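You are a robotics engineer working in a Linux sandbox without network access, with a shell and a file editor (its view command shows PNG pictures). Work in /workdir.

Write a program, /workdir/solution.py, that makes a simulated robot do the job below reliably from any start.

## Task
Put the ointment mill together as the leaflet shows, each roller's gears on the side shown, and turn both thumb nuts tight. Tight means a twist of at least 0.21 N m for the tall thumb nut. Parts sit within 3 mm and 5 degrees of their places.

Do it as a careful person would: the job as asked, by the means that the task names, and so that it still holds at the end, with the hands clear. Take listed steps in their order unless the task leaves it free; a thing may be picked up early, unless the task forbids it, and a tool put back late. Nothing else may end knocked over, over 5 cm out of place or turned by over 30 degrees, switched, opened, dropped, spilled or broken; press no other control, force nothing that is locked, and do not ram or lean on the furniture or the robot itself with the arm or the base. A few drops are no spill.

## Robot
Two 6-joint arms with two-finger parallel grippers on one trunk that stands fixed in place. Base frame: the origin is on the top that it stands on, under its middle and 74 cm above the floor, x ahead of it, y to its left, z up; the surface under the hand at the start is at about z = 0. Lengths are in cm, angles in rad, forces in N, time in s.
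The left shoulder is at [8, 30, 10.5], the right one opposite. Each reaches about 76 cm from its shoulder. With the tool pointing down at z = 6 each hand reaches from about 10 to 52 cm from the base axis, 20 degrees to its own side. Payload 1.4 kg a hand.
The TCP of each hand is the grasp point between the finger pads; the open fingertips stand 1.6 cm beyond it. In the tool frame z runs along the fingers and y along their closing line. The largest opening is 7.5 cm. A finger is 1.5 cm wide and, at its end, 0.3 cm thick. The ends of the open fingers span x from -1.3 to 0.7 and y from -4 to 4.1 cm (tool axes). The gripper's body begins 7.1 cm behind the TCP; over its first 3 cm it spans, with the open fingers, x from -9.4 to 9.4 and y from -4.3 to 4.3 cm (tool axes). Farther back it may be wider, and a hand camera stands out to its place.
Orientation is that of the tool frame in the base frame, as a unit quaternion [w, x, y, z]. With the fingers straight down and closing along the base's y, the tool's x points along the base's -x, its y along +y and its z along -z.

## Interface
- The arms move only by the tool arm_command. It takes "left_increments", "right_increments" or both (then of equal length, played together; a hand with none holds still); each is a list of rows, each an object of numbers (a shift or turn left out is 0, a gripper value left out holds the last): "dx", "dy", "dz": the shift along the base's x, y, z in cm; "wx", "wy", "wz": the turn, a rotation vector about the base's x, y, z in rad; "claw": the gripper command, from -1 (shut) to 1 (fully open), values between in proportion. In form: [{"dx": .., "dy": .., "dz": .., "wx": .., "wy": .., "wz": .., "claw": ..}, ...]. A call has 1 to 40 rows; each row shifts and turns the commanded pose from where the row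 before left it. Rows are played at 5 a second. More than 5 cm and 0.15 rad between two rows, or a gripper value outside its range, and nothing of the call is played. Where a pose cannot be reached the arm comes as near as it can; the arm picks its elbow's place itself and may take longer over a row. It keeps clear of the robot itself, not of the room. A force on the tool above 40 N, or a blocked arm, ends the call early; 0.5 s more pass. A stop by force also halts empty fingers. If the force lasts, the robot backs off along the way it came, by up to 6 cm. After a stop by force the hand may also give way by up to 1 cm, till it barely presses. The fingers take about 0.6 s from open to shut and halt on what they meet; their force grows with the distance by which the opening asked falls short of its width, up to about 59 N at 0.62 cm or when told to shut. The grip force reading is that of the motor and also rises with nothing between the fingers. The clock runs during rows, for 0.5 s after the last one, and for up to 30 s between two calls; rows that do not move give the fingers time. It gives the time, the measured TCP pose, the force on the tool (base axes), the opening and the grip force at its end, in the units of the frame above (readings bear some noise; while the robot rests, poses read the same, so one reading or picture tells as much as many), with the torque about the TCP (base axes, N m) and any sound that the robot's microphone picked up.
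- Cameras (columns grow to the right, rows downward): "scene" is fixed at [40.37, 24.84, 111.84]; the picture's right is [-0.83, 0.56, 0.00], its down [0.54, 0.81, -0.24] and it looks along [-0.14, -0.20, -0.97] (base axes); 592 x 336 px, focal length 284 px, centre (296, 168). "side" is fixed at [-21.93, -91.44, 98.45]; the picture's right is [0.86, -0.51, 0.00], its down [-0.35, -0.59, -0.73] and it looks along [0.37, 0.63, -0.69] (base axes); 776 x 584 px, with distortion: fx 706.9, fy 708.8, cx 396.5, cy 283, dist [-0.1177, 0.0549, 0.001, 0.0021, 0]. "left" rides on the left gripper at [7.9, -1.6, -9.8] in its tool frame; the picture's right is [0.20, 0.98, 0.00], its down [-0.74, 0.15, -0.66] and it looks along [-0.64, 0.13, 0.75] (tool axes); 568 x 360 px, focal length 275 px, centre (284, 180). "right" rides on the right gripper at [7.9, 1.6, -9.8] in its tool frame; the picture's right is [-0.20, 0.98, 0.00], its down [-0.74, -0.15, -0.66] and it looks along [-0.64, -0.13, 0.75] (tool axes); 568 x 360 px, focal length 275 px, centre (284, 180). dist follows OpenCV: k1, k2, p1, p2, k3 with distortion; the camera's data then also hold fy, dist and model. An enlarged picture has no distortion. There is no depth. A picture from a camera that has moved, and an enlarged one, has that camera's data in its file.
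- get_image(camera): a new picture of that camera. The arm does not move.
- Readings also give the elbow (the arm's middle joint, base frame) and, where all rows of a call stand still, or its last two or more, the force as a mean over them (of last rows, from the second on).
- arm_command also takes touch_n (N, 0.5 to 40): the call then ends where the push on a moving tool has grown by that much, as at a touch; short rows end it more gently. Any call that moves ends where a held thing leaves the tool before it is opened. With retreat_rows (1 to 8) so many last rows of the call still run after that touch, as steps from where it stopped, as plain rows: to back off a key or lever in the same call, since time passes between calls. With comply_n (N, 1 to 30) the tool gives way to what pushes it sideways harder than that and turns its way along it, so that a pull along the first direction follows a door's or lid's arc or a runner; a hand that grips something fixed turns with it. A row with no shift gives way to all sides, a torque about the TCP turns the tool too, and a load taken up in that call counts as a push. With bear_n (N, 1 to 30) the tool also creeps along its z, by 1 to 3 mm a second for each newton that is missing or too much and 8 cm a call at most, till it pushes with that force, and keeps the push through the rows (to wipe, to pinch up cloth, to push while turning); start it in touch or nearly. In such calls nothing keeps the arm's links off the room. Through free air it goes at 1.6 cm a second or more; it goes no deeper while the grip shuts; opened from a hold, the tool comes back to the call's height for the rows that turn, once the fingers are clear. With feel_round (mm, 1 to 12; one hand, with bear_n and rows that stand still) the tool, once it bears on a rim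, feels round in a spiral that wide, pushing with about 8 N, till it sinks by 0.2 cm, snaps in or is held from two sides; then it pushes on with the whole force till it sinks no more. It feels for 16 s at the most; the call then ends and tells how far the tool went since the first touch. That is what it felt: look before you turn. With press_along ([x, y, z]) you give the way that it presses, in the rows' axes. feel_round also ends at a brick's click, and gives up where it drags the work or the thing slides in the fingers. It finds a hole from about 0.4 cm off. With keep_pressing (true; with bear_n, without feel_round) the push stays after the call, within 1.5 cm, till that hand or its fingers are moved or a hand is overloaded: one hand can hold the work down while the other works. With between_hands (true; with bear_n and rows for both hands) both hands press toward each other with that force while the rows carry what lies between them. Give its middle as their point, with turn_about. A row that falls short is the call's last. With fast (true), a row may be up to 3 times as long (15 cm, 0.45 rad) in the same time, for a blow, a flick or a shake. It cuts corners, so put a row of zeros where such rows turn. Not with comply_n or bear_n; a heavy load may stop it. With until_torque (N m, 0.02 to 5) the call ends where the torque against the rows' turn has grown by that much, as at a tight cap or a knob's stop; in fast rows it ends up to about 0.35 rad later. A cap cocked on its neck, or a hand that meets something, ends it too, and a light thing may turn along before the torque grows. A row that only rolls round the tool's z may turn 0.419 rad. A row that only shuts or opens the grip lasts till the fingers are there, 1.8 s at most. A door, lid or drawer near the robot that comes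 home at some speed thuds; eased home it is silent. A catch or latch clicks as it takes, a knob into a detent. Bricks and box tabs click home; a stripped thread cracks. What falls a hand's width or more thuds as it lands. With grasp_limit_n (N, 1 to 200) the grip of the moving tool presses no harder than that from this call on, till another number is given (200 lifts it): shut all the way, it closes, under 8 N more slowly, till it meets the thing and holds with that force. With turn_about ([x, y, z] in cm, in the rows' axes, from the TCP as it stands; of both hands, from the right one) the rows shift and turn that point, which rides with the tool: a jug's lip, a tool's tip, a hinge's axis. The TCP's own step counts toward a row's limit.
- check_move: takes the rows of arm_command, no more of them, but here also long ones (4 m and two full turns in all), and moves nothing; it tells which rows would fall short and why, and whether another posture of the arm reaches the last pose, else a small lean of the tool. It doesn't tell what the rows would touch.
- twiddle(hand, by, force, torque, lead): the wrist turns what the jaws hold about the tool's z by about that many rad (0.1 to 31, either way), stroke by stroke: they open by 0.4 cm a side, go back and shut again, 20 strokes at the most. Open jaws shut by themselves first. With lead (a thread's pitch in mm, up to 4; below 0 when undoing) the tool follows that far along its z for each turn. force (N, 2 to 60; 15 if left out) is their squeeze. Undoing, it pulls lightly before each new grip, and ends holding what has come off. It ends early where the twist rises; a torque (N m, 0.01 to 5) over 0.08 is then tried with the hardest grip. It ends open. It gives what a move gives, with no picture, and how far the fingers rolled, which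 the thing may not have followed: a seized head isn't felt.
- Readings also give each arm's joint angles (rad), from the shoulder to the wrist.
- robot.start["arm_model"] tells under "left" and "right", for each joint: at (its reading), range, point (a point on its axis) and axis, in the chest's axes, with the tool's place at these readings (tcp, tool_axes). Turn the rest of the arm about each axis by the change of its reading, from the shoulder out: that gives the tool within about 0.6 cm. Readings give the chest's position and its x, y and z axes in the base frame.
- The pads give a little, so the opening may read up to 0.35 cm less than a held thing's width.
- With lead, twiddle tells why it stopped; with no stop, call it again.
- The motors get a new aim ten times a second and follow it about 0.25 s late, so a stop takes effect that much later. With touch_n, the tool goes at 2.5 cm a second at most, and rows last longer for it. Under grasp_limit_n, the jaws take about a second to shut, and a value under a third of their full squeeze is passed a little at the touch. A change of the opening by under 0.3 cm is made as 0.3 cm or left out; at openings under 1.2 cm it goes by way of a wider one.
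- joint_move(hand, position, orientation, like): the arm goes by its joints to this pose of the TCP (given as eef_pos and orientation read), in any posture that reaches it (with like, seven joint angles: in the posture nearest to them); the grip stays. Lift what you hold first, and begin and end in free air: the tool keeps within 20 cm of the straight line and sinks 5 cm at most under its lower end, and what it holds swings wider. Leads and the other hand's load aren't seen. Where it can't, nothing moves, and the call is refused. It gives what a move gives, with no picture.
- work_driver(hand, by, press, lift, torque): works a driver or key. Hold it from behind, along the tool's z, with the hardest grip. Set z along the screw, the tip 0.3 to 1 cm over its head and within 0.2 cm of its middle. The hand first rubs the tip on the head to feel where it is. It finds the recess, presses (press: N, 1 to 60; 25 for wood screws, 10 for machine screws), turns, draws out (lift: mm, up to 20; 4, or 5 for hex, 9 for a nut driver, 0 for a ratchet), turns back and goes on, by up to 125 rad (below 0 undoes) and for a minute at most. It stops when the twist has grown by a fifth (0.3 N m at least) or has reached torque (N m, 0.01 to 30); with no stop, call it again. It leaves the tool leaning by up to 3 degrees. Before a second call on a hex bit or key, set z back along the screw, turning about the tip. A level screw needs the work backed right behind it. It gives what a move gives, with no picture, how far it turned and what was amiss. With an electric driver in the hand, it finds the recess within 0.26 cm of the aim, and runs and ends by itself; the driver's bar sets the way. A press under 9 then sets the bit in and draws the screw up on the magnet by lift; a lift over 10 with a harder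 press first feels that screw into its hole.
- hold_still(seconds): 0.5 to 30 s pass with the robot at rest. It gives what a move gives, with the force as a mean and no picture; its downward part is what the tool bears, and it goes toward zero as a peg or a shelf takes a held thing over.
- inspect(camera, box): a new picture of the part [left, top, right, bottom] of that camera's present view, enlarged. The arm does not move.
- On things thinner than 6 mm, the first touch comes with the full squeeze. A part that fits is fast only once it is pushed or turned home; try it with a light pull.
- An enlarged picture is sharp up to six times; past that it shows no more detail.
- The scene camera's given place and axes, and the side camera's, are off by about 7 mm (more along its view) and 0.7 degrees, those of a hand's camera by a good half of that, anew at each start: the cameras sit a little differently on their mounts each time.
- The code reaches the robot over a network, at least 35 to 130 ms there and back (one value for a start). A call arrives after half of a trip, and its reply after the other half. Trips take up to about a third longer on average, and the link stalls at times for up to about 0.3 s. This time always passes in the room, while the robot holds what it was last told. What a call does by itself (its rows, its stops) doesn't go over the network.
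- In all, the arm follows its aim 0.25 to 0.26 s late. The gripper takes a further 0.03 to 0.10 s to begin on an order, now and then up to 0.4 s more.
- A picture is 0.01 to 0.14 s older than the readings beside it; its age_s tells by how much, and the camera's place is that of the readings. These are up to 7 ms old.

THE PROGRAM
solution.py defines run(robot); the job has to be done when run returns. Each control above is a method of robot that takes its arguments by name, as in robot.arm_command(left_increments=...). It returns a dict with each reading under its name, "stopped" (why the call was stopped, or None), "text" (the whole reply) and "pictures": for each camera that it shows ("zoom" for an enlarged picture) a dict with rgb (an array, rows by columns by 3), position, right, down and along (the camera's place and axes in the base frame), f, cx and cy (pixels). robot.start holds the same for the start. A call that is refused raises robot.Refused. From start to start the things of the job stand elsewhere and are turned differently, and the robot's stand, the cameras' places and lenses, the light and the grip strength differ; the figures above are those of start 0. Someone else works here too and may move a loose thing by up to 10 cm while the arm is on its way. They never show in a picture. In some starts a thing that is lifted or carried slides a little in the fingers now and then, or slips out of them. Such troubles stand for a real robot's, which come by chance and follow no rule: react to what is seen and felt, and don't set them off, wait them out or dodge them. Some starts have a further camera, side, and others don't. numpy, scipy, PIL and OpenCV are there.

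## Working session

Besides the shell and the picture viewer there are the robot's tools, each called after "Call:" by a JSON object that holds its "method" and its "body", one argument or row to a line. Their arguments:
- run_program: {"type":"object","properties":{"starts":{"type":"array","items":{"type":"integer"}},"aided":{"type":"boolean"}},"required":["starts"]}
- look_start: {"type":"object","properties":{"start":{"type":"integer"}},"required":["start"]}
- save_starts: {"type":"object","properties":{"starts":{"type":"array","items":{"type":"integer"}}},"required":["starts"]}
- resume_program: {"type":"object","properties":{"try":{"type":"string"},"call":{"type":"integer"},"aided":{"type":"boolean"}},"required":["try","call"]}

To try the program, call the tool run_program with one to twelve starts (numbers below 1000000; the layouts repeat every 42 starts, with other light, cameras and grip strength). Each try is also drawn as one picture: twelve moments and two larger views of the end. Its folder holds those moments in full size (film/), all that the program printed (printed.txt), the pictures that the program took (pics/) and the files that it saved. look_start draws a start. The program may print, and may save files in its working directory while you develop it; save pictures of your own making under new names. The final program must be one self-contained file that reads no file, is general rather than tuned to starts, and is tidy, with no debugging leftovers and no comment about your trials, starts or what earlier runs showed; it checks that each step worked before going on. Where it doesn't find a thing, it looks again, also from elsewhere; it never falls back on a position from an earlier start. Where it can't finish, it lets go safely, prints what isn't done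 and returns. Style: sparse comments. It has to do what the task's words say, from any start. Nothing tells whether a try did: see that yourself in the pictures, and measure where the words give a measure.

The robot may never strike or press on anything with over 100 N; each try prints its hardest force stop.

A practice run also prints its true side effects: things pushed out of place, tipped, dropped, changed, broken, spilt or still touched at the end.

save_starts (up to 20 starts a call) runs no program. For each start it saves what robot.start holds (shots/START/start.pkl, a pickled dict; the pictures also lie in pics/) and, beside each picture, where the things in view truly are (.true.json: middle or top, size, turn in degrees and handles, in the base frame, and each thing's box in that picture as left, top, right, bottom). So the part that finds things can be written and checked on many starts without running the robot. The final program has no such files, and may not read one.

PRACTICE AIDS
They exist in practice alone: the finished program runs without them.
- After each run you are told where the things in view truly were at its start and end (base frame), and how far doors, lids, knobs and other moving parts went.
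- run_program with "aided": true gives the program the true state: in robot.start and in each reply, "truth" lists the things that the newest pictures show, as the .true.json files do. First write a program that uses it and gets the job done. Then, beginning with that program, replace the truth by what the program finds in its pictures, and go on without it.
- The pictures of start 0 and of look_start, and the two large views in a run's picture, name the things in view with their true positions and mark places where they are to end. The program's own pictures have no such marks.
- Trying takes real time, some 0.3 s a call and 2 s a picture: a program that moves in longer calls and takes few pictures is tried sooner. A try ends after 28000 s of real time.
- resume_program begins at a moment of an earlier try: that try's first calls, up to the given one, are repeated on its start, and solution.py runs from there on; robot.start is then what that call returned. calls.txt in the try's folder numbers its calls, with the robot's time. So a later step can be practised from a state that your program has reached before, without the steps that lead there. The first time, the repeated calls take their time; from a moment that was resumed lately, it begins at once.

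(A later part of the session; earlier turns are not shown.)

```bash
cd /workdir && cat dev/harness.py dev/x2.py; cat mk.sh tr lg; cat dev/lib.py dev/ed.py dev/t9.py dev/a2.py
```

```text
# ================================================================ dev harness
import pickle as _pk, time as _tm, os as _os, glob as _gl, json as _js, traceback as _tb
np.set_printoptions(precision=2,suppress=True,linewidth=200)
_L=open('log.txt','w'); _S=dict(clock=0,calls=0,n=0,truth={},wr=[],bench=None)
CFG=globals().get('CFG',{})
def log(*a): _L.write(f"{_S['clock']:.0f}#{_S['calls']} "+' '.join(' '.join(map(str,a)).split()).replace('[ ','[')+'\n'); _L.flush()
_print=print
def print(*a): log('PRINT',*a); _print(*a)
class _Proxy:
    def __init__(s,r): s._r=r; s.start=r.start; s.Refused=r.Refused
    def __getattr__(s,k):
        f=getattr(s._r,k)
        def g(**kw):
            r=f(**kw); _S['calls']+=1; _S['clock']=r.get('clock',_S['clock']); _S['reply']=r
            if r.get('truth'): _S['truth']=r['truth']
            if r.get('stopped'): log('STOPPED',r['stopped'])
            for key in r:
                if key not in('stopped','text','taken','truth','pictures','clock') and not key.startswith(('left_','right_','chest')) and not key.startswith('stop') and 'joints allow' not in key and 'times;' not in key: log('KEY',key,r[key])
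            return r
        return g
def _wrap(cls,name):
    def deco(f):
        old=getattr(cls,name,None)
        if old: setattr(cls,name,lambda s,*a,**k:f(old,s,*a,**k))
    return deco
def _name(model): return next((k.name for k in (FRAME,RACK,LEAFLET,*LOOSE) if k.model is model),'?')
def _dots(im,view,model,T,covers,k=1,good=(0,255,0)):
    P,uv,n=view.edges(model,T,covers)
    if len(P)<1: return 0
    o,w=view.steps(uv,n,3); ok=((abs(o)<1.2)&(w>.3)).any(1)
    for q,g in zip(uv,ok): cv2.circle(im,tuple(int(v) for v in (q*k-.5)*16),12,good if g else (0,0,255),-1,cv2.LINE_AA,4)
    return len(P)
def _fit(old,s,model,prior,spread,covers=(),*a,**k):
    _S['depth']=_S.get('depth',0)+1
    try: T,share,_=found=old(s,model,prior,spread,covers,*a,**k)
    finally: _S['depth']-=1
    if type(s) is View and not _S['depth']:
        if not hasattr(s,'im'): _S['n']+=1; s.no=_S['n']; s.fits=[]; s.im=((cv2.resize(s.rgb[...,::-1],None,fx=1.5,fy=1.5,interpolation=cv2.INTER_CUBIC)/255)**.7*255).astype(np.uint8)
        n=_dots(s.im,s,model,T,covers,1.5,(0,255,0) if model is FRAME.model else (255,255,0)); cv2.imwrite(f'v{s.no:03d}.jpg',s.im[::-1,::-1])
        m=shift(*apply(prior,model.middle)); d=gap(m,T@inv(prior)@m); kind=next((k for k in LOOSE if k.model is model),None)
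        log(f'  fit v{s.no} {_name(model)} q{share*100:.0f} n{n}',f'p{s.painted(kind,T,covers)*100:.0f}' if kind else '',d[:3],np.round(d[3:]*1e3).astype(int))
        if hasattr(s,'info'):
            C=inv(s.camera); s.fits.append(dict(name=_name(model),prior=C@prior,T=C@T,share=share,covers=[(_name(m),C@X,g) for m,X,g in covers]))
            _pk.dump(dict(s.info,fits=s.fits,png=cv2.imencode('.png',s.rgb)[1],camera=s.camera,colour=s.table_colour),open(f'v{s.no:03d}.pkl','wb'))
    return found
_wrap(View,'fit')(_fit); _wrap(View,'best_fit')(_fit)
@_wrap(Bench,'look')
def _f(old,s,arm,*a,**k):
    v=old(s,arm,*a,**k); v.info=dict(side=arm.side,opening=arm.opening,mount=arm.mount,read=arm.read,truth=_S['truth'],frame=s.frame.T,load=arm.load and arm.load.kind.name); return v
@_wrap(Arm,'trim')
def _f(old,s,goal,points,*a,**k):
    e=lambda:(apply(s.tool,points)-apply(goal,points)).mean(0); e0=e(); n=old(s,goal,points,*a,**k); log('  trim',k,e0,'->',e(),n); return n
@_wrap(Arm,'follow')
def _f(old,s,path,*a,**k):
    old(s,path,*a,**k); log('  follow',s.name[0],len(path),s.tool[:3,3].round(1),'err',(s.tool-s.fk(path[-1]))[:3,3],np.round((s.q-path[-1])*1e3).astype(int),'w',s.opening)
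@_wrap(Arm,'play')
def _f(old,s,aims,*a,**k):
    import sys; b=s.read; a0=s.aim; who=sys._getframe(2).f_code.co_name; loc=sys._getframe(2).f_locals
    try: return old(s,aims,*a,**k)
    finally: _S['wr'].append(dict(t=_S['clock'],arm=s.name,who=who,before=b,aim0=a0,aims=np.array(aims)[-12:],after=s.read,sag=s.sag(s.q),F=s.force,M=s.moment,load=s.load and s.load.kind.name,w=s.load and s.load.kind.weight,hold=s.hold,step=loc.get('step')))
def _yaw(T): return np.degrees(np.arctan2(T[1,0],T[0,0]))
def _cmp(b):
    out=[]
    for t in b.things:
        key={'red roller':'red g','yellow roller':'yellow','green roller':'green'}.get(t.kind.name,t.kind.name)
        tr=[u for u in b.robot.start.get('truth',[]) if key in u['name']]; c=apply(t.T,t.model.middle)
        if tr: u=min(tr,key=lambda u:norm(c-u['centre'])); out.append(f"{key}{(c-u['centre'])[:2].round(1)}{(_yaw(t.T)-u['yaw']+45)%90-45:.0f}")
        else: out.append(f'{key}@{c[:2].round(1)}{_yaw(t.T):.0f}')
    return ' '.join(out)
@_wrap(Bench,'identify')
def _f(old,s,plan,*a,**k):
    t0=_tm.process_time(); r=old(s,plan,*a,**k); im=plan.rgb[...,::-1].copy(); _S['n']+=1
    _pk.dump((plan.eye,cv2.imencode('.png',plan.rgb)[1],np.packbits(plan.seen),plan.table_colour),open(f"plan{_S['n']:03d}.pkl",'wb'))
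    for t in s.things: _dots(im,plan,t.model,t.T,())
    cv2.imwrite(f"v{_S['n']:03d}.jpg",im); log('identify v%d'%_S['n'],f'{_tm.process_time()-t0:.0f}s missing',[k.name for k in r],_cmp(s)); return r
@_wrap(Bench,'route')
def _f(old,s,*a,**k):
    t0=_tm.process_time()
    try: return old(s,*a,**k)
    finally:
        if _tm.process_time()-t0>1: log('  route time',round(_tm.process_time()-t0,1))
@_wrap(Bench,'calibrate')
def _f(old,s):
    m=[a.mount for a in s.arms]; old(s)
    for a,x in zip(s.arms,m): log('calib',np.round(a.offset*1e3),gap(x,a.mount)*[1,1,1,1e3,1e3,1e3])
    log(_cmp(s))
def _key(kind): return {'red roller':'red g','yellow roller':'yellow','green roller':'green'}.get(kind.name,kind.name)
def _true(b,kind,T):
    """truth of the thing (relative to the frame) and the error of T against it"""
    tr=[u for u in _S['truth'] if _key(kind) in u['name']]; fr=[u for u in [*_S['truth'],*b.robot.start.get('truth',[])] if 'frame' in u['name']]
    if not tr or not fr: return ''
    c=apply(T,kind.model.middle)-b.frame.T[:3,3]; o=np.array(fr[0]['centre'])*(1,1,0); u=min(tr,key=lambda u:norm(c+o-u['centre']))
    return f"TRUE {(u['centre']-o).round(1)} yaw {u['yaw']:.0f} tilt {u.get('tilt')} mine-true {(c+o-u['centre']).round(1)} myaw {_yaw(T):.0f} frame {fr[0]['centre'][:2]} {fr[0]['yaw']:.0f}"
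@_wrap(Job,'next_move')
def _f(old,s,thing,*a,**k):
    r=old(s,thing,*a,**k); log('MOVE',thing.kind.name,r[0].name,'grip',r[1][:3,3].round(1),r[1][:3,2],'from',thing.T[:3,3].round(1),'to',r[2][:3,3].round(1),r[3]); return r
@_wrap(Job,'grips')
def _f(old,s,arm,thing,*a,**k):
    r=old(s,arm,thing,*a,**k)
    if len(a)<3 or a[2]<.1: log('  grips',arm.name,np.flatnonzero(np.isfinite(r[0]))[:12])
    return r
@_wrap(Bench,'inspect_load')
def _f(old,s,arm,*a,**k):
    r=old(s,arm,*a,**k); log('  load',(inv(s.frame.T)@arm.tool@arm.hold)[:3,3],_true(s,arm.load.kind,arm.tool@arm.hold),'F',arm.force.round(0)); return r
@_wrap(Job,'check')
def _f(old,s,arm,thing,*a,**k):
    n=_S['n']
    try: return old(s,arm,thing,*a,**k)
    finally: log('CHECK',thing.kind.name,thing.fitted,'looks',_S['n']-n,_true(s,thing.kind,thing.T))
@_wrap(Arm,'claw')
def _f(old,s,*a,**k):
    T=s.tool; old(s,*a,**k); log('  claw',a,s.opening,(s.tool-T)[:3,3])
@_wrap(Arm,'dip')
def _f(old,s,d,*a,**k):
    T=s.tool; old(s,d,*a,**k); log('  dip',round(d,2),(s.tool-T)[:3,3])
@_wrap(Arm,'jiggle')
def _f(old,s,m,*a,**k):
    T=s.tool; old(s,m,*a,**k); log('  jiggle',np.round(a,2),(s.tool-T)[:3,3],np.round(m*1e3).astype(int))
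@_wrap(Job,'withstands')
def _f(old,s,arm,nut):
    c=_S['calls']; r=old(s,arm,nut); log('TWIST',r,_S['calls']-c,arm.moment[2],'z %.2f'%nut.T[2,3],_true(s,NUT,nut.T)[:32]); return r
@_wrap(Job,'measure')
def _f(old,s,*a,**k): _S['found']=old(s,*a,**k); return _S['found']
def _exc(old,s,*a,**k):
    try: return old(s,*a,**k)
    except Trouble: raise
    except Exception: log('EXC',[f'{f.name}:{f.lineno}' for f in _tb.extract_tb(__import__('sys').exc_info()[2]) if f.name not in('_f','<lambda>','_exc')],_tb.format_exc().splitlines()[-1]); raise
for _n in('install','prepare','free_hand','survey'): _wrap(Job,_n)(_exc)
@_wrap(Plan,'refit')
def _f(old,s,model,T,reach,*a):
    r=old(s,model,T,reach,*a)
    if reach>1: log('FRAMEFIT',gap(T,r.T),r.share)
    return r
Trouble.__init__=lambda s,m:(Exception.__init__(s,m),log('TROUBLE',m))[0]
class _P(_pk.Pickler):
    def persistent_id(s,o):
        for k,v in _NAMED.items():
            if o is v: return k
        if isinstance(o,type) and globals().get(o.__name__) is o: return 'cls:'+o.__name__
class _U(_pk.Unpickler):
    def persistent_load(s,k): return globals()[k[4:]] if k.startswith('cls:') else _NAMED[k]
_NAMED={k:v for k,v in globals().items() if isinstance(v,Kind)}
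_NAMED.update({k+'.m':v.model for k,v in list(_NAMED.items())})
def checkpoint(b,tag):
    keep={k:vars(b.plan).pop(k) for k in('colours','image','table') if k in vars(b.plan)}
    _P(open(f"ck_{_S['clock']}.pkl",'wb')).dump((b,b.robot.start,_S['calls'],_S['n'],_S['reply'].get('left_eef_pos'),_S['reply'].get('right_eef_pos'))); vars(b.plan).update(keep)
    log('CHECKPOINT',tag,f'cpu {_tm.process_time():.0f}')
_run=globals().get('run')
def run(robot):
    r=_NAMED['robot']=_Proxy(robot); b=None
    if robot.start.get('clock',1)>0:
        c=robot.start['clock']
        for f in sorted(_gl.glob('/workdir/runs/*/ck_*.pkl'),key=lambda f:abs(float(f.split('ck_')[1][:-4])-c)):
            b,r.start,_S['calls'],_S['n'],pl,pr=_U(open(f,'rb')).load()
            if norm(np.r_[pl,pr]-np.r_[robot.start['left_eef_pos'],robot.start['right_eef_pos']])<.5: break
        log('resumed',f,c); _S['clock']=c; _S['reply']=robot.start
    try: main(r,b)
    except BaseException: log('EXC',[f'{f.name}:{f.lineno}' for f in _tb.extract_tb(__import__('sys').exc_info()[2]) if f.name not in('_f','<lambda>')],_tb.format_exc().splitlines()[-1]); _print(_tb.format_exc()[-100:])
    finally:
        _pk.dump(_S['wr'],open('wr.pkl','wb')); log('END cpu',round(_tm.process_time()),'rss',__import__('resource').getrusage(0).ru_maxrss//1000)
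def main(robot,b):
    if b is None:
        b=Job(robot); b.done=CFG.get('first',0); b.persist(b.prepare)
    for seat in SEATS[b.done:]:
        b.tried.clear(); b.placed.clear(); b.arms[0].rest(); checkpoint(b,b.done)
        b.persist(b.install,seat)
        b.done+=1
    for arm in b.arms: b.stand(arm)
    log('DONE')
#!/bin/bash
cd /workdir; cat src/*.py dev/harness.py dev/$1.py > solution.py; python3 -m py_compile solution.py
#!/bin/bash
for d in /workdir/runs/$(printf %03d $1)_start${2:-*}; do echo -n "${d##*start}: "; grep -E "TROUBLE|KEY|STOPPED|EXC|CHECK .* False" $d/log.txt | sed 's/#[0-9]* / /; s/TROUBLE //; s/ looks.*//' | cut -c1-${W:-75} | uniq -c -f1 | sed 's/^ *1 //; s/^ *\([0-9]*\) \([0-9]\)/\1x \2/' | tr '\n' ';'; echo; done
#!/bin/bash
# lg RUN START [from-regex] [grep -v regex]
sed -n "/${3:-CHECKPOINT 0}/,\$p" /workdir/runs/$(printf %03d $1)_start$2{,_*}/log.txt 2>/dev/null | grep -Ev "${4:-ZZZ}" | sed 's/ frame \[[^]]*\] -90//; s/ myaw / y/' | cut -c1-${W:-140}
import sys,time,glob,pickle; sys.path.insert(0,'/workdir/dev')
from ds import load,STARTS,mont
from lay import truth
for f in sorted(glob.glob('/workdir/src/*.py')): exec(compile(open(f).read(),f,'exec'))
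np.set_printoptions(precision=2,suppress=True,linewidth=180)
def dots(view,model,T,covers=(),k=1,im=None,good=(0,255,0)):
    if im is None: im=((cv2.resize(view.rgb[...,::-1],None,fx=k,fy=k,interpolation=cv2.INTER_CUBIC)/255)**.6*255).astype(np.uint8)
    P,uv,n=view.edges(model,T,covers)
    o,w=view.steps(uv,n,3); ok=((abs(o)<1.2)&(w>.3)).any(1)
    for q,g in zip(uv,ok): cv2.circle(im,tuple(int(v) for v in (q*k-.5)*16),14,good if g else (0,0,255),-1,cv2.LINE_AA,4)
    return im
def toolpose(r,h):
    w,x,y,z=r[h+'_orientation']; return pose(Rotation.from_quat([x,y,z,w]).as_matrix(),r[h+'_eef_pos'])
def loadplan(f):
    eye,png,seen,col=pickle.load(open(f,'rb')); p=Plan(eye); p.rgb=cv2.imdecode(png,1); p.seen=np.unpackbits(seen)[:p.seen.size].reshape(p.seen.shape)>0; p.table_colour=col; return p
KINDS={k.name:k for k in (FRAME,RACK,LEAFLET,*LOOSE)}
def loadview(f):
    d=pickle.load(open(f,'rb')); v=View(cv2.imdecode(d['png'],1),d['camera'],275,(284,180)); v.table_colour=d['colour']; v.d=d; v.file=f
    for x in d['fits']:
        x['covers']=[(KINDS[n].model if n in KINDS else hand_model(d['side'],round(max(d['opening'],0)*5)/5)[1],v.camera@X,g) for n,X,g in x['covers']]
        x['T']=v.camera@x['T']; x['prior']=v.camera@x['prior']
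    c=d['fits'][0]['covers']
    if c: v.fingers=v.silhouette(*c[0][:2])
    return v
def sub(f,a,b,n=1):
    p='/workdir/'+('' if '/' in f else 'src/')+f; s=open(p).read()
    assert s.count(a)>=1,('missing',f,a[:70]); assert n==0 or s.count(a)==n,('many',s.count(a),f,a[:70])
    open(p,'w').write(s.replace(a,b))
def span(f,a,z,b):
    p='/workdir/'+('' if '/' in f else 'src/')+f; s=open(p).read(); assert s.count(a)==1,(s.count(a),f,a); i=s.index(a); j=s.index(z,i+1) if z else len(s)
    open(p,'w').write(s[:i]+b+s[j:])
exec(open('/workdir/dev/t5.py').read().split("if __name__")[0])
import os,re
last={}
for pat in sys.argv[1:]:
  for d in sorted(glob.glob('/workdir/runs/'+pat)):
    P=sorted(glob.glob(d+'/plan00[123].pkl'))
    if P: last[int(d.split('start')[1].split('_')[0])]=P[-1]
for s,f in last.items():
    j=bench(s%42); true=j.things; j.things=[]; plan=loadplan(f); t0=time.time(); miss=j.identify(plan); out=[]
    d0=j.frame.T[:3,3]-next(t for t in true if t.kind is FRAME).T[:3,3]
    for t in j.things:
        c=[u for u in true if u.kind is t.kind]
        if not c: continue
        u=min(c,key=lambda u:norm(u.T[:2,3]-t.T[:2,3])); e=norm(apply(t.T,t.model.middle)-d0-apply(u.T,u.model.middle)); a=np.degrees(norm(gap(u.T@t.kind.turns,t.T)[:,3:],axis=1).min())
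        if e>(1 if t.kind is not LEAFLET else 2.5) or a>4: out.append(f'{t.kind.name} {e:.1f} {a:.0f}')
    print(s,f[-22:-19],f[-5],[k.name for k in miss],out,sum(t.kind.colour is None for t in j.things),f'{time.time()-t0:.0f}s',flush=True)
exec(open('/workdir/dev/t5.py').read().split("if __name__")[0])
j=bench(0); j.things=[]; plan=loadplan(sys.argv[1]); print([k.name for k in j.identify(plan)])
th=[t for t in j.things if t.kind.colour and t.kind is not NUT]
taken=plan.shade([(t.model,t.T) for t in th],3); covers=[(t.model,t.T,0) for t in th]; seen=[]
for s,T in plan.guesses(NUT,taken)[:24]:
    if any(norm(T[:3,3]-p)<.3 for p in seen): continue
    seen.append(T[:3,3]); f=plan.fit(NUT.model,T,plan.FLAT,covers); r=plan.refit(NUT.model,f.T,1,covers); print('%.2f'%s,T[:3,3],round(T[2,2]),'%.2f'%f.share,f.count,'%.2f'%r.share)
```

```bash
cd /workdir && cat dev/t5.py; W=170 ./lg 25 140 "CHECKPOINT 8" "follow|trim" | head -50; cat runs/025_start140/printed.txt | tail -30 | cut -c1-300
```

```text
exec(open('/workdir/dev/lib.py').read())
from types import SimpleNamespace as NS
KEY={'frame':FRAME,'leaflet':LEAFLET,'rack':RACK,'red':RED,'yellow':YELLOW,'green':GREEN,'pan':PAN,'chute':CHUTE,'hopper':HOPPER,'bar':BAR,'nut':NUT}
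def bench(s):
    j=Job(NS(start=pickle.load(open(f'/workdir/shots/{s}/start.pkl','rb'))))
    for t in truth(s):
        w=t['name'].split(); k=KEY.get(w[0] if w[-1]=='roller' else w[-1])
        if k: j.things.append(Thing(k,shift(*t['centre'][:2],3.9 if k in ROLLERS else 0)@rz(np.radians(t['yaw']+(0 if k in(RACK,*ROLLERS) else 90)))@shift(-k.model.middle[0])))
    j.frame=next(t for t in j.things if t.kind is FRAME); j.plan=Plan(np.array([30,0,120.])); j.plan.seen[:]=True; j.plan.table=j.plan.seen.copy(); j.plan.table[0]=False
    for a in j.arms: a.read=STANCES[0]*(a.side,1,1,1,1,1)
    return j
def go(j,a,T):
    o=j.arms[a is j.arms[0]]; o.read=STANCES[0]*(o.side,1,1,1,1,1); q=a.reach(T)
    try: n=len(j.route(a,q))
    except Trouble: n='X'
    a.read=q; return n
if __name__=='__main__':
  for s in map(int,sys.argv[1:]):
    j=bench(s); out=[]; t0=time.time()
    for seat in SEATS:
        th=next(t for t in j.things if t.kind is seat.kind and not t.fitted); o=seat.kind.name.split()[0 if seat.kind in ROLLERS else -1][:3]+':'
        for i in range(4):
            try: a,g,T,fin=j.next_move(th,seat)
            except Trouble as e: o+='FAIL'; th.T=j.frame.T@seat.T; break
            n1=go(j,a,withdrawn(th.T@g)); a.opening=th.kind.width; a.read=a.reach(shift(*LIFT)@th.T@g); g0=g; g=min(th.kind.grips,key=lambda x:norm(x-g)); a.load,a.hold=th,inv(g); o+='/'*round(norm(gap(g,g0)[3:])/.2)
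            n2=go(j,a,shift(*(seat.approach if fin else LIFT))@T@g); a.load=None; th.T=T; a.opening+=th.kind.slack; a.read=a.reach(withdrawn(T@g))
            o+=f"{a.name[0]}{np.degrees(np.arccos(-(T@g)[2,2])):.0f}"+('' if 'X' not in(n1,n2) else f'({n1},{n2})')
            if fin: break
        th.fitted=True; out.append(o)
    print(s,j.frame.T[:2,3].round(),f'{time.time()-t0:.0f}s',' '.join(out),flush=True)
1156#606 CHECKPOINT 8 cpu 126
1156#606 grips left [1 2 3 4 5 6 7]
1156#606 grips right [0 1 2 3]
1156#606 grips left [0 1 2 3 7]
1156#606 grips right [0 1 2 3 7]
1156#606 MOVE thumb nut left grip [-0.3 0. 3.3] [0.34 -0. -0.94] from [16.6 18.8 -0. ] to [35.3 -0.7 13.7] True
1162#608 claw (np.float64(6.35),) 6.3 [0.01 -0. 0.01]
1163#610 fit v141 thumb nut q8 n74 p1 [4.28 2.22 0.08] [0 0 0]
1163#610 fit v141 thumb nut q9 n73 p1 [5.9 3.99 0.21] [0 1 -1]
1163#610 TROUBLE the thumb nut is not where it was seen
1165#611 claw (7.8,) 7.5 [0.01 0.01 -0. ]
1178#621 FRAMEFIT [0.1 -0.13 -0. -0. 0. -0.03] 0.7086120871084756
1178#621 FRAMEFIT [-0.01 0.03 -0. 0. 0. -0. ] 0.8083617427298146
1178#621 identify v142 2s missing [] frame[0.1 0.5]1 leaflet[0.2 0.2]-0 rack[0.2 0.4]0 drip pan[14.9 23.6]-32 red g[-7.5 -24.8]12 yellow[-12.2 -31.6]12 green[-13.7 -16.9]
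1178#621 grips left []
1178#621 grips right []
1178#621 grips left [0 1 2 3 7]
1178#621 grips right [0 1 2 3 7]
1178#621 TROUBLE no hand can bring the thumb nut from where it lies
1178#627 FRAMEFIT [0.1 -0.15 -0. -0. 0. -0.03] 0.7072546534627568
1178#627 FRAMEFIT [-0.01 0.04 -0. 0. 0. -0. ] 0.8063418354894146
1178#627 identify v143 2s missing [] frame[0.1 0.5]1 leaflet[0.2 0.2]-0 rack[0.2 0.4]0 drip pan[14.9 23.6]-32 red g[-7.5 -24.8]12 yellow[-12.2 -31.6]12 green[-13.7 -16.9]
1196#635 FRAMEFIT [0.11 -0.16 -0. -0. 0. -0.03] 0.7103773771716538
1196#635 FRAMEFIT [-0.01 0.04 -0. 0. 0. -0. ] 0.8063873738816753
1196#635 identify v144 2s missing [] frame[0.1 0.5]1 leaflet[0.2 0.2]-0 rack[0.2 0.4]0 drip pan[14.9 23.6]-32 red g[-7.5 -24.8]12 yellow[-12.2 -31.6]12 green[-13.7 -16.9]
1209#642 FRAMEFIT [0.11 -0.16 -0. -0. 0. -0.03] 0.7103829682139299
1209#642 FRAMEFIT [-0.01 0.04 -0. 0. 0. -0. ] 0.8063581357227408
1209#642 identify v145 2s missing [] frame[0.1 0.5]1 leaflet[0.2 0.2]-0 rack[0.2 0.4]0 drip pan[14.9 23.6]-32 red g[-7.5 -24.8]12 yellow[-12.2 -31.6]12 green[-13.7 -16.9]
1225#647 FRAMEFIT [0.11 -0.16 -0. -0. 0. -0.03] 0.7103400341475459
1225#647 FRAMEFIT [-0.01 0.04 -0. 0. 0. -0. ] 0.8063721635581274
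1225#647 identify v146 2s missing [] frame[0.1 0.5]1 leaflet[0.2 0.2]-0 rack[0.2 0.4]0 drip pan[14.9 23.6]-32 red g[-7.5 -24.8]12 yellow[-12.2 -31.6]12 green[-13.7 -16.9]
1225#647 grips left []
1225#647 grips right []
1225#647 grips left [0 1 2 3 7]
1225#647 grips right [0 1 2 3 7]
1225#647 TROUBLE no hand can bring the thumb nut from where it lies
1241#657 FRAMEFIT [0.1 -0.13 -0. -0. 0. -0.03] 0.698637294824794
1241#657 FRAMEFIT [-0.01 0.04 -0. 0. 0. -0. ] 0.806124514468982
1241#657 identify v147 3s missing [] frame[0.1 0.5]1 leaflet[0.2 0.2]-0 rack[0.2 0.4]0 drip pan[14.9 23.6]-32 red g[-7.5 -24.8]12 yellow[-12.2 -31.6]12 green[-13.7 -16.9]
1256#665 FRAMEFIT [0.1 -0.12 -0. -0. 0. -0.03] 0.6993506206486503
1256#665 FRAMEFIT [-0.01 0.04 -0. 0. 0. -0. ] 0.8061922866611303
1256#665 identify v148 3s missing [] frame[0.1 0.5]1 leaflet[0.2 0.2]-0 rack[0.2 0.4]0 drip pan[14.9 23.6]-32 red g[-7.5 -24.8]12 yellow[-12.2 -31.6]12 green[-13.7 -16.9]
1270#671 FRAMEFIT [0.1 -0.13 -0. -0. 0. -0.03] 0.6994799285566614
1270#671 FRAMEFIT [-0.01 0.04 -0. 0. 0. -0. ] 0.8061021883952183
1270#671 identify v149 2s missing [] frame[0.1 0.5]1 leaflet[0.2 0.2]-0 rack[0.2 0.4]0 drip pan[14.9 23.6]-32 red g[-7.5 -24.8]12 yellow[-12.2 -31.6]12 green[-13.7 -16.9]
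1285#676 FRAMEFIT [0.1 -0.13 -0. -0. 0. -0.03] 0.6994180646840523
1285#676 FRAMEFIT [-0.01 0.04 -0. 0. 0. -0. ] 0.806120942951067
1285#676 identify v150 3s missing [] frame[0.1 0.5]1 leaflet[0.2 0.2]-0 rack[0.2 0.4]0 drip pan[14.9 23.6]-32 red g[-7.5 -24.8]12 yellow[-12.2 -31.6]12 green[-13.7 -16.9]
1285#676 grips left [5 6 7]
1285#676 grips right []
d.name} from where it lies")
<run_path>.Trouble: no hand can bring the thumb nut from where it lies
```

```bash
cd /workdir && W=170 ./lg 25 134 "CHECKPOINT 8" "follow|trim" | head -50; ls runs/025_start134 | grep -v "^v[0-9]" | head -50
```

```text
1258#674 CHECKPOINT 8 cpu 140
1258#674 grips left []
1258#674 grips right []
1258#674 grips left [0 1 2 3 7]
1258#674 grips right [0 1 2]
1258#674 TROUBLE no hand can bring the thumb nut from where it lies
1259#675 claw (6.62,) 6.62 [-0.01 -0.02 -0. ]
1270#682 FRAMEFIT [0.01 -0.03 -0. -0. -0. -0.01] 0.7465388817062337
1270#682 FRAMEFIT [-0.02 0.01 -0. -0. -0. -0. ] 0.8027523733758916
1270#682 identify v161 2s missing [] frame[0.2 0.5]1 leaflet@[65.1 10.2]3 rack[0. 0.5]1 drip pan[18.6 18.6]-14 red g[3.2 -24. ]2 yellow[-0.2 -30.6]2 green[-4.3 -15.7]2 be
1270#682 grips left []
1270#682 grips right []
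1270#682 grips left [0 1 2 3 7]
1270#682 grips right [0 1 2]
1270#682 TROUBLE no hand can bring the thumb nut from where it lies
1270#686 FRAMEFIT [0.01 -0.03 -0. -0. -0. -0.01] 0.7446960909039805
1270#686 FRAMEFIT [-0.02 0.01 -0. -0. -0. -0. ] 0.8074027193725285
1270#686 identify v162 3s missing [] frame[0.2 0.5]1 leaflet@[65.1 10.2]3 rack[0. 0.5]1 drip pan[18.6 18.6]-14 red g[3.2 -24. ]2 yellow[-0.2 -30.6]2 green[-4.3 -15.7]2 be
1293#693 FRAMEFIT [0.02 -0.06 -0. -0. -0. -0.01] 0.7503934727685608
1293#693 FRAMEFIT [-0.02 0.01 -0. -0. -0. -0. ] 0.8074688742849485
1293#693 identify v163 2s missing [] frame[0.2 0.5]1 leaflet@[65.1 10.2]3 rack[0. 0.5]1 drip pan[18.6 18.6]-14 red g[3.2 -24. ]2 yellow[-0.2 -30.6]2 green[-4.3 -15.7]2 be
1307#699 FRAMEFIT [0.02 -0.05 -0. -0. -0. -0.01] 0.7502776539997947
1307#699 FRAMEFIT [-0.01 0.02 -0. -0. -0. -0. ] 0.8103573343887122
1307#699 identify v164 2s missing [] frame[0.2 0.5]1 leaflet@[65.1 10.2]3 rack[0. 0.5]1 drip pan[18.6 18.6]-14 red g[3.2 -24. ]2 yellow[-0.2 -30.6]2 green[-4.3 -15.7]2 be
1322#704 FRAMEFIT [0.02 -0.05 -0. -0. -0. -0.01] 0.7502776539997947
1322#704 FRAMEFIT [-0.01 0.02 -0. -0. -0. -0. ] 0.8086423415042648
1322#704 identify v165 3s missing [] frame[0.2 0.5]1 leaflet@[65.1 10.2]3 rack[0. 0.5]1 drip pan[18.6 18.6]-14 red g[3.2 -24. ]2 yellow[-0.2 -30.6]2 green[-4.3 -15.7]2 be
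1322#704 grips left []
1322#704 grips right []
1322#704 grips left [0 1 2 3 7]
1322#704 grips right [0 1 2]
1322#704 TROUBLE no hand can bring the thumb nut from where it lies
1341#712 FRAMEFIT [0.01 -0.03 -0. -0. -0. -0.01] 0.7477904047140973
1341#712 FRAMEFIT [-0.01 0.01 -0. -0. -0. -0. ] 0.8080521267150853
1341#712 identify v166 2s missing [] frame[0.2 0.5]1 leaflet@[65.1 10.2]3 rack[0. 0.5]1 drip pan[18.6 18.6]-14 red g[3.2 -24. ]2 yellow[-0.2 -30.6]2 green[-4.3 -15.7]2 be
1360#719 FRAMEFIT [0.02 -0.06 -0. -0. -0. -0.01] 0.7545664376604896
1360#719 FRAMEFIT [-0.01 0.01 -0. -0. -0. -0. ] 0.8081013424771538
1360#719 identify v167 2s missing [] frame[0.2 0.5]1 leaflet@[65.1 10.2]3 rack[0. 0.5]1 drip pan[18.6 18.6]-14 red g[3.2 -24. ]2 yellow[-0.2 -30.6]2 green[-4.3 -15.7]2 be
1370#722 FRAMEFIT [0.02 -0.06 -0. -0. -0. -0.01] 0.7556895990798846
1370#722 FRAMEFIT [-0.02 0.01 -0. -0. -0. -0. ] 0.8066589148069958
1370#722 identify v168 2s missing [] frame[0.2 0.5]1 leaflet@[65.1 10.2]3 rack[0. 0.5]1 drip pan[18.6 18.6]-14 red g[3.2 -24. ]2 yellow[-0.2 -30.6]2 green[-4.3 -15.7]2 be
1380#725 FRAMEFIT [0.02 -0.06 -0. -0. -0. -0.01] 0.7544964898509399
1380#725 FRAMEFIT [-0.02 0.01 -0. -0. -0. -0. ] 0.8065143197637118
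1380#725 identify v169 2s missing [] frame[0.2 0.5]1 leaflet@[65.1 10.2]3 rack[0. 0.5]1 drip pan[18.6 18.6]-14 red g[3.2 -24. ]2 yellow[-0.2 -30.6]2 green[-4.3 -15.7]2 be
1380#725 grips left []
1380#725 grips right []
1380#725 grips left [0 1 2 3 7]
1380#725 grips right [0 1 2]
1380#725 TROUBLE no hand can bring the thumb nut from where it lies
1398#733 FRAMEFIT [0.02 -0.04 -0. -0. -0. -0.01] 0.7527040968215885
calls.txt
ck_1258.0.pkl
ck_208.5.pkl
ck_346.5.pkl
ck_413.0.pkl
ck_495.0.pkl
ck_566.9.pkl
ck_663.6.pkl
ck_727.0.pkl
ck_787.8.pkl
film
film.png
log.txt
pics
plan001.pkl
plan002.pkl
plan003.pkl
plan004.pkl
plan116.pkl
plan161.pkl
plan162.pkl
plan163.pkl
plan164.pkl
plan165.pkl
plan166.pkl
plan167.pkl
plan168.pkl
plan169.pkl
plan170.pkl
plan171.pkl
plan172.pkl
plan173.pkl
plan174.pkl
plan175.pkl
plan176.pkl
plan177.pkl
plan178.pkl
plan179.pkl
plan180.pkl
plan181.pkl
plan182.pkl
plan183.pkl
plan184.pkl
plan185.pkl
plan186.pkl
plan187.pkl
plan188.pkl
plan189.pkl
plan190.pkl
plan191.pkl
```

```bash
cd /workdir && cat dev/tt.py dev/mont.py; python3 dev/tt.py 25 134 nut 1 165 | uniq -f1 | head -40;  python3 dev/tt.py 25 140 nut 1 165 | uniq -f1| head -30
```

```text
import sys,glob,pickle
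last=None
for f in sorted(glob.glob('/workdir/runs/%03d_start%s/v*.pkl'%(int(sys.argv[1]),sys.argv[2]))):
    d=pickle.load(open(f,'rb')); s=[(u['centre'],u.get('tilt')) for u in d['truth'] if sys.argv[3] in u['name']]
    n=int(f[-7:-4])
    if s!=last and int(sys.argv[4])<=n<=int(sys.argv[5]): print(n,s)
    last=s
import sys,cv2,numpy as np
def mont(ims,cols,out='/workdir/dev/m.png',scale=1.0):
    H=max(i.shape[0] for i in ims);W=max(i.shape[1] for i in ims)
    rows=-(-len(ims)//cols); M=np.zeros((rows*H,cols*W,3),np.uint8)
    for k,i in enumerate(ims): M[k//cols*H:k//cols*H+i.shape[0],k%cols*W:k%cols*W+i.shape[1]]=i
    if scale!=1: M=cv2.resize(M,None,fx=scale,fy=scale,interpolation=cv2.INTER_AREA if scale<1 else cv2.INTER_CUBIC)
    cv2.imwrite(out,M)
if __name__=='__main__':
    cols=int(sys.argv[1]); sc=float(sys.argv[2]); flip=sys.argv[3]=='1'
    ims=[]
    for f in sys.argv[4:]:
        i=cv2.imread(f)
        if flip: i=i[::-1,::-1].copy()
        cv2.putText(i,f.split('/')[-1][:-4],(3,14),0,.5,(0,255,255),1); ims.append(i)
    mont(ims,cols,scale=sc)
5 [([58.8, 40.3, 1.5], 0), ([45.0, 48.2, 1.5], 0)]
115 [([58.8, 40.3, 1.5], 0), ([48.4, 39.2, 1.2], 69)]
120 [([58.9, 40.3, 5.6], 0), ([48.4, 39.2, 1.2], 69)]
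121 [([34.9, 16.1, 18.3], 0), ([48.4, 39.2, 1.2], 69)]
122 [([34.5, 16.5, 16.6], 1), ([48.4, 39.2, 1.2], 69)]
123 [([34.8, 16.5, 16.7], 2), ([48.4, 39.2, 1.2], 69)]
124 [([34.8, 16.5, 16.6], 1), ([48.4, 39.2, 1.2], 69)]
125 [([35.1, 16.4, 15.8], 0), ([48.4, 39.2, 1.2], 69)]
126 [([35.3, 16.4, 15.8], 1), ([48.4, 39.2, 1.2], 69)]
127 [([35.4, 15.8, 15.8], 1), ([48.4, 39.2, 1.2], 69)]
128 [([35.2, 15.9, 16.5], 2), ([48.4, 39.2, 1.2], 69)]
129 [([34.8, 16.4, 16.3], 1), ([48.4, 39.2, 1.2], 69)]
130 [([34.9, 16.6, 16.3], 1), ([48.4, 39.2, 1.2], 69)]
131 [([35.0, 16.5, 15.8], 1), ([48.4, 39.2, 1.2], 69)]
132 [([35.2, 16.3, 15.8], 1), ([48.4, 39.2, 1.2], 69)]
133 [([35.3, 16.2, 15.8], 1), ([48.4, 39.2, 1.2], 69)]
134 [([35.2, 16.3, 16.4], 1), ([48.4, 39.2, 1.2], 69)]
135 [([34.8, 16.4, 16.3], 1), ([48.4, 39.2, 1.2], 69)]
136 [([34.9, 16.3, 16.3], 2), ([48.4, 39.2, 1.2], 69)]
137 [([35.0, 16.3, 15.2], 0), ([48.4, 39.2, 1.2], 69)]
146 [([35.0, 16.3, 15.1], 0), ([48.4, 39.2, 1.2], 69)]
148 [([35.0, 16.3, 15.0], 0), ([48.4, 39.2, 1.2], 69)]
151 [([35.0, 16.3, 14.9], 0), ([48.4, 39.2, 1.2], 69)]
153 [([35.0, 16.3, 14.8], 0), ([48.4, 39.2, 1.2], 69)]
156 [([35.0, 16.3, 14.7], 0), ([48.4, 39.2, 1.2], 69)]
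159 [([35.0, 16.3, 14.6], 0), ([48.4, 39.2, 1.2], 69)]
5 [([14.9, 23.3, 1.5], 0), ([16.5, 18.3, 1.5], 0)]
103 [([14.7, 23.4, 6.1], 0), ([16.5, 18.3, 1.5], 0)]
104 [([35.3, 11.3, 18.1], 1), ([16.5, 18.3, 1.5], 0)]
105 [([34.9, 11.3, 16.3], 2), ([16.5, 18.3, 1.5], 0)]
106 [([35.0, 11.3, 15.2], 0), ([16.5, 18.3, 1.5], 0)]
107 [([35.0, 11.2, 15.2], 0), ([16.5, 18.3, 1.5], 0)]
108 [([35.0, 11.3, 15.2], 0), ([16.5, 18.3, 1.5], 0)]
109 [([34.8, 11.3, 16.4], 2), ([16.5, 18.3, 1.5], 0)]
110 [([35.1, 11.4, 15.9], 1), ([16.5, 18.3, 1.5], 0)]
111 [([35.0, 11.3, 16.0], 1), ([16.5, 18.3, 1.5], 0)]
112 [([35.0, 11.3, 15.2], 0), ([16.5, 18.3, 1.5], 0)]
113 [([35.0, 11.2, 15.2], 0), ([16.5, 18.3, 1.5], 0)]
115 [([34.8, 11.3, 16.5], 2), ([16.5, 18.3, 1.5], 0)]
116 [([35.1, 11.3, 15.9], 1), ([16.5, 18.3, 1.5], 0)]
117 [([35.0, 11.2, 15.2], 0), ([16.5, 18.3, 1.5], 0)]
126 [([35.0, 11.2, 15.1], 0), ([16.5, 18.3, 1.5], 0)]
128 [([35.0, 11.2, 15.0], 0), ([16.5, 18.3, 1.5], 0)]
131 [([35.0, 11.2, 14.9], 0), ([16.5, 18.3, 1.5], 0)]
134 [([35.0, 11.2, 14.8], 0), ([16.5, 18.3, 1.5], 0)]
136 [([35.0, 11.2, 14.7], 0), ([16.5, 18.3, 1.5], 0)]
139 [([35.0, 11.3, 14.6], 0), ([16.5, 18.3, 1.5], 0)]
141 [([35.0, 11.3, 14.6], 0), ([16.5, 29.0, 1.2], 70)]
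```

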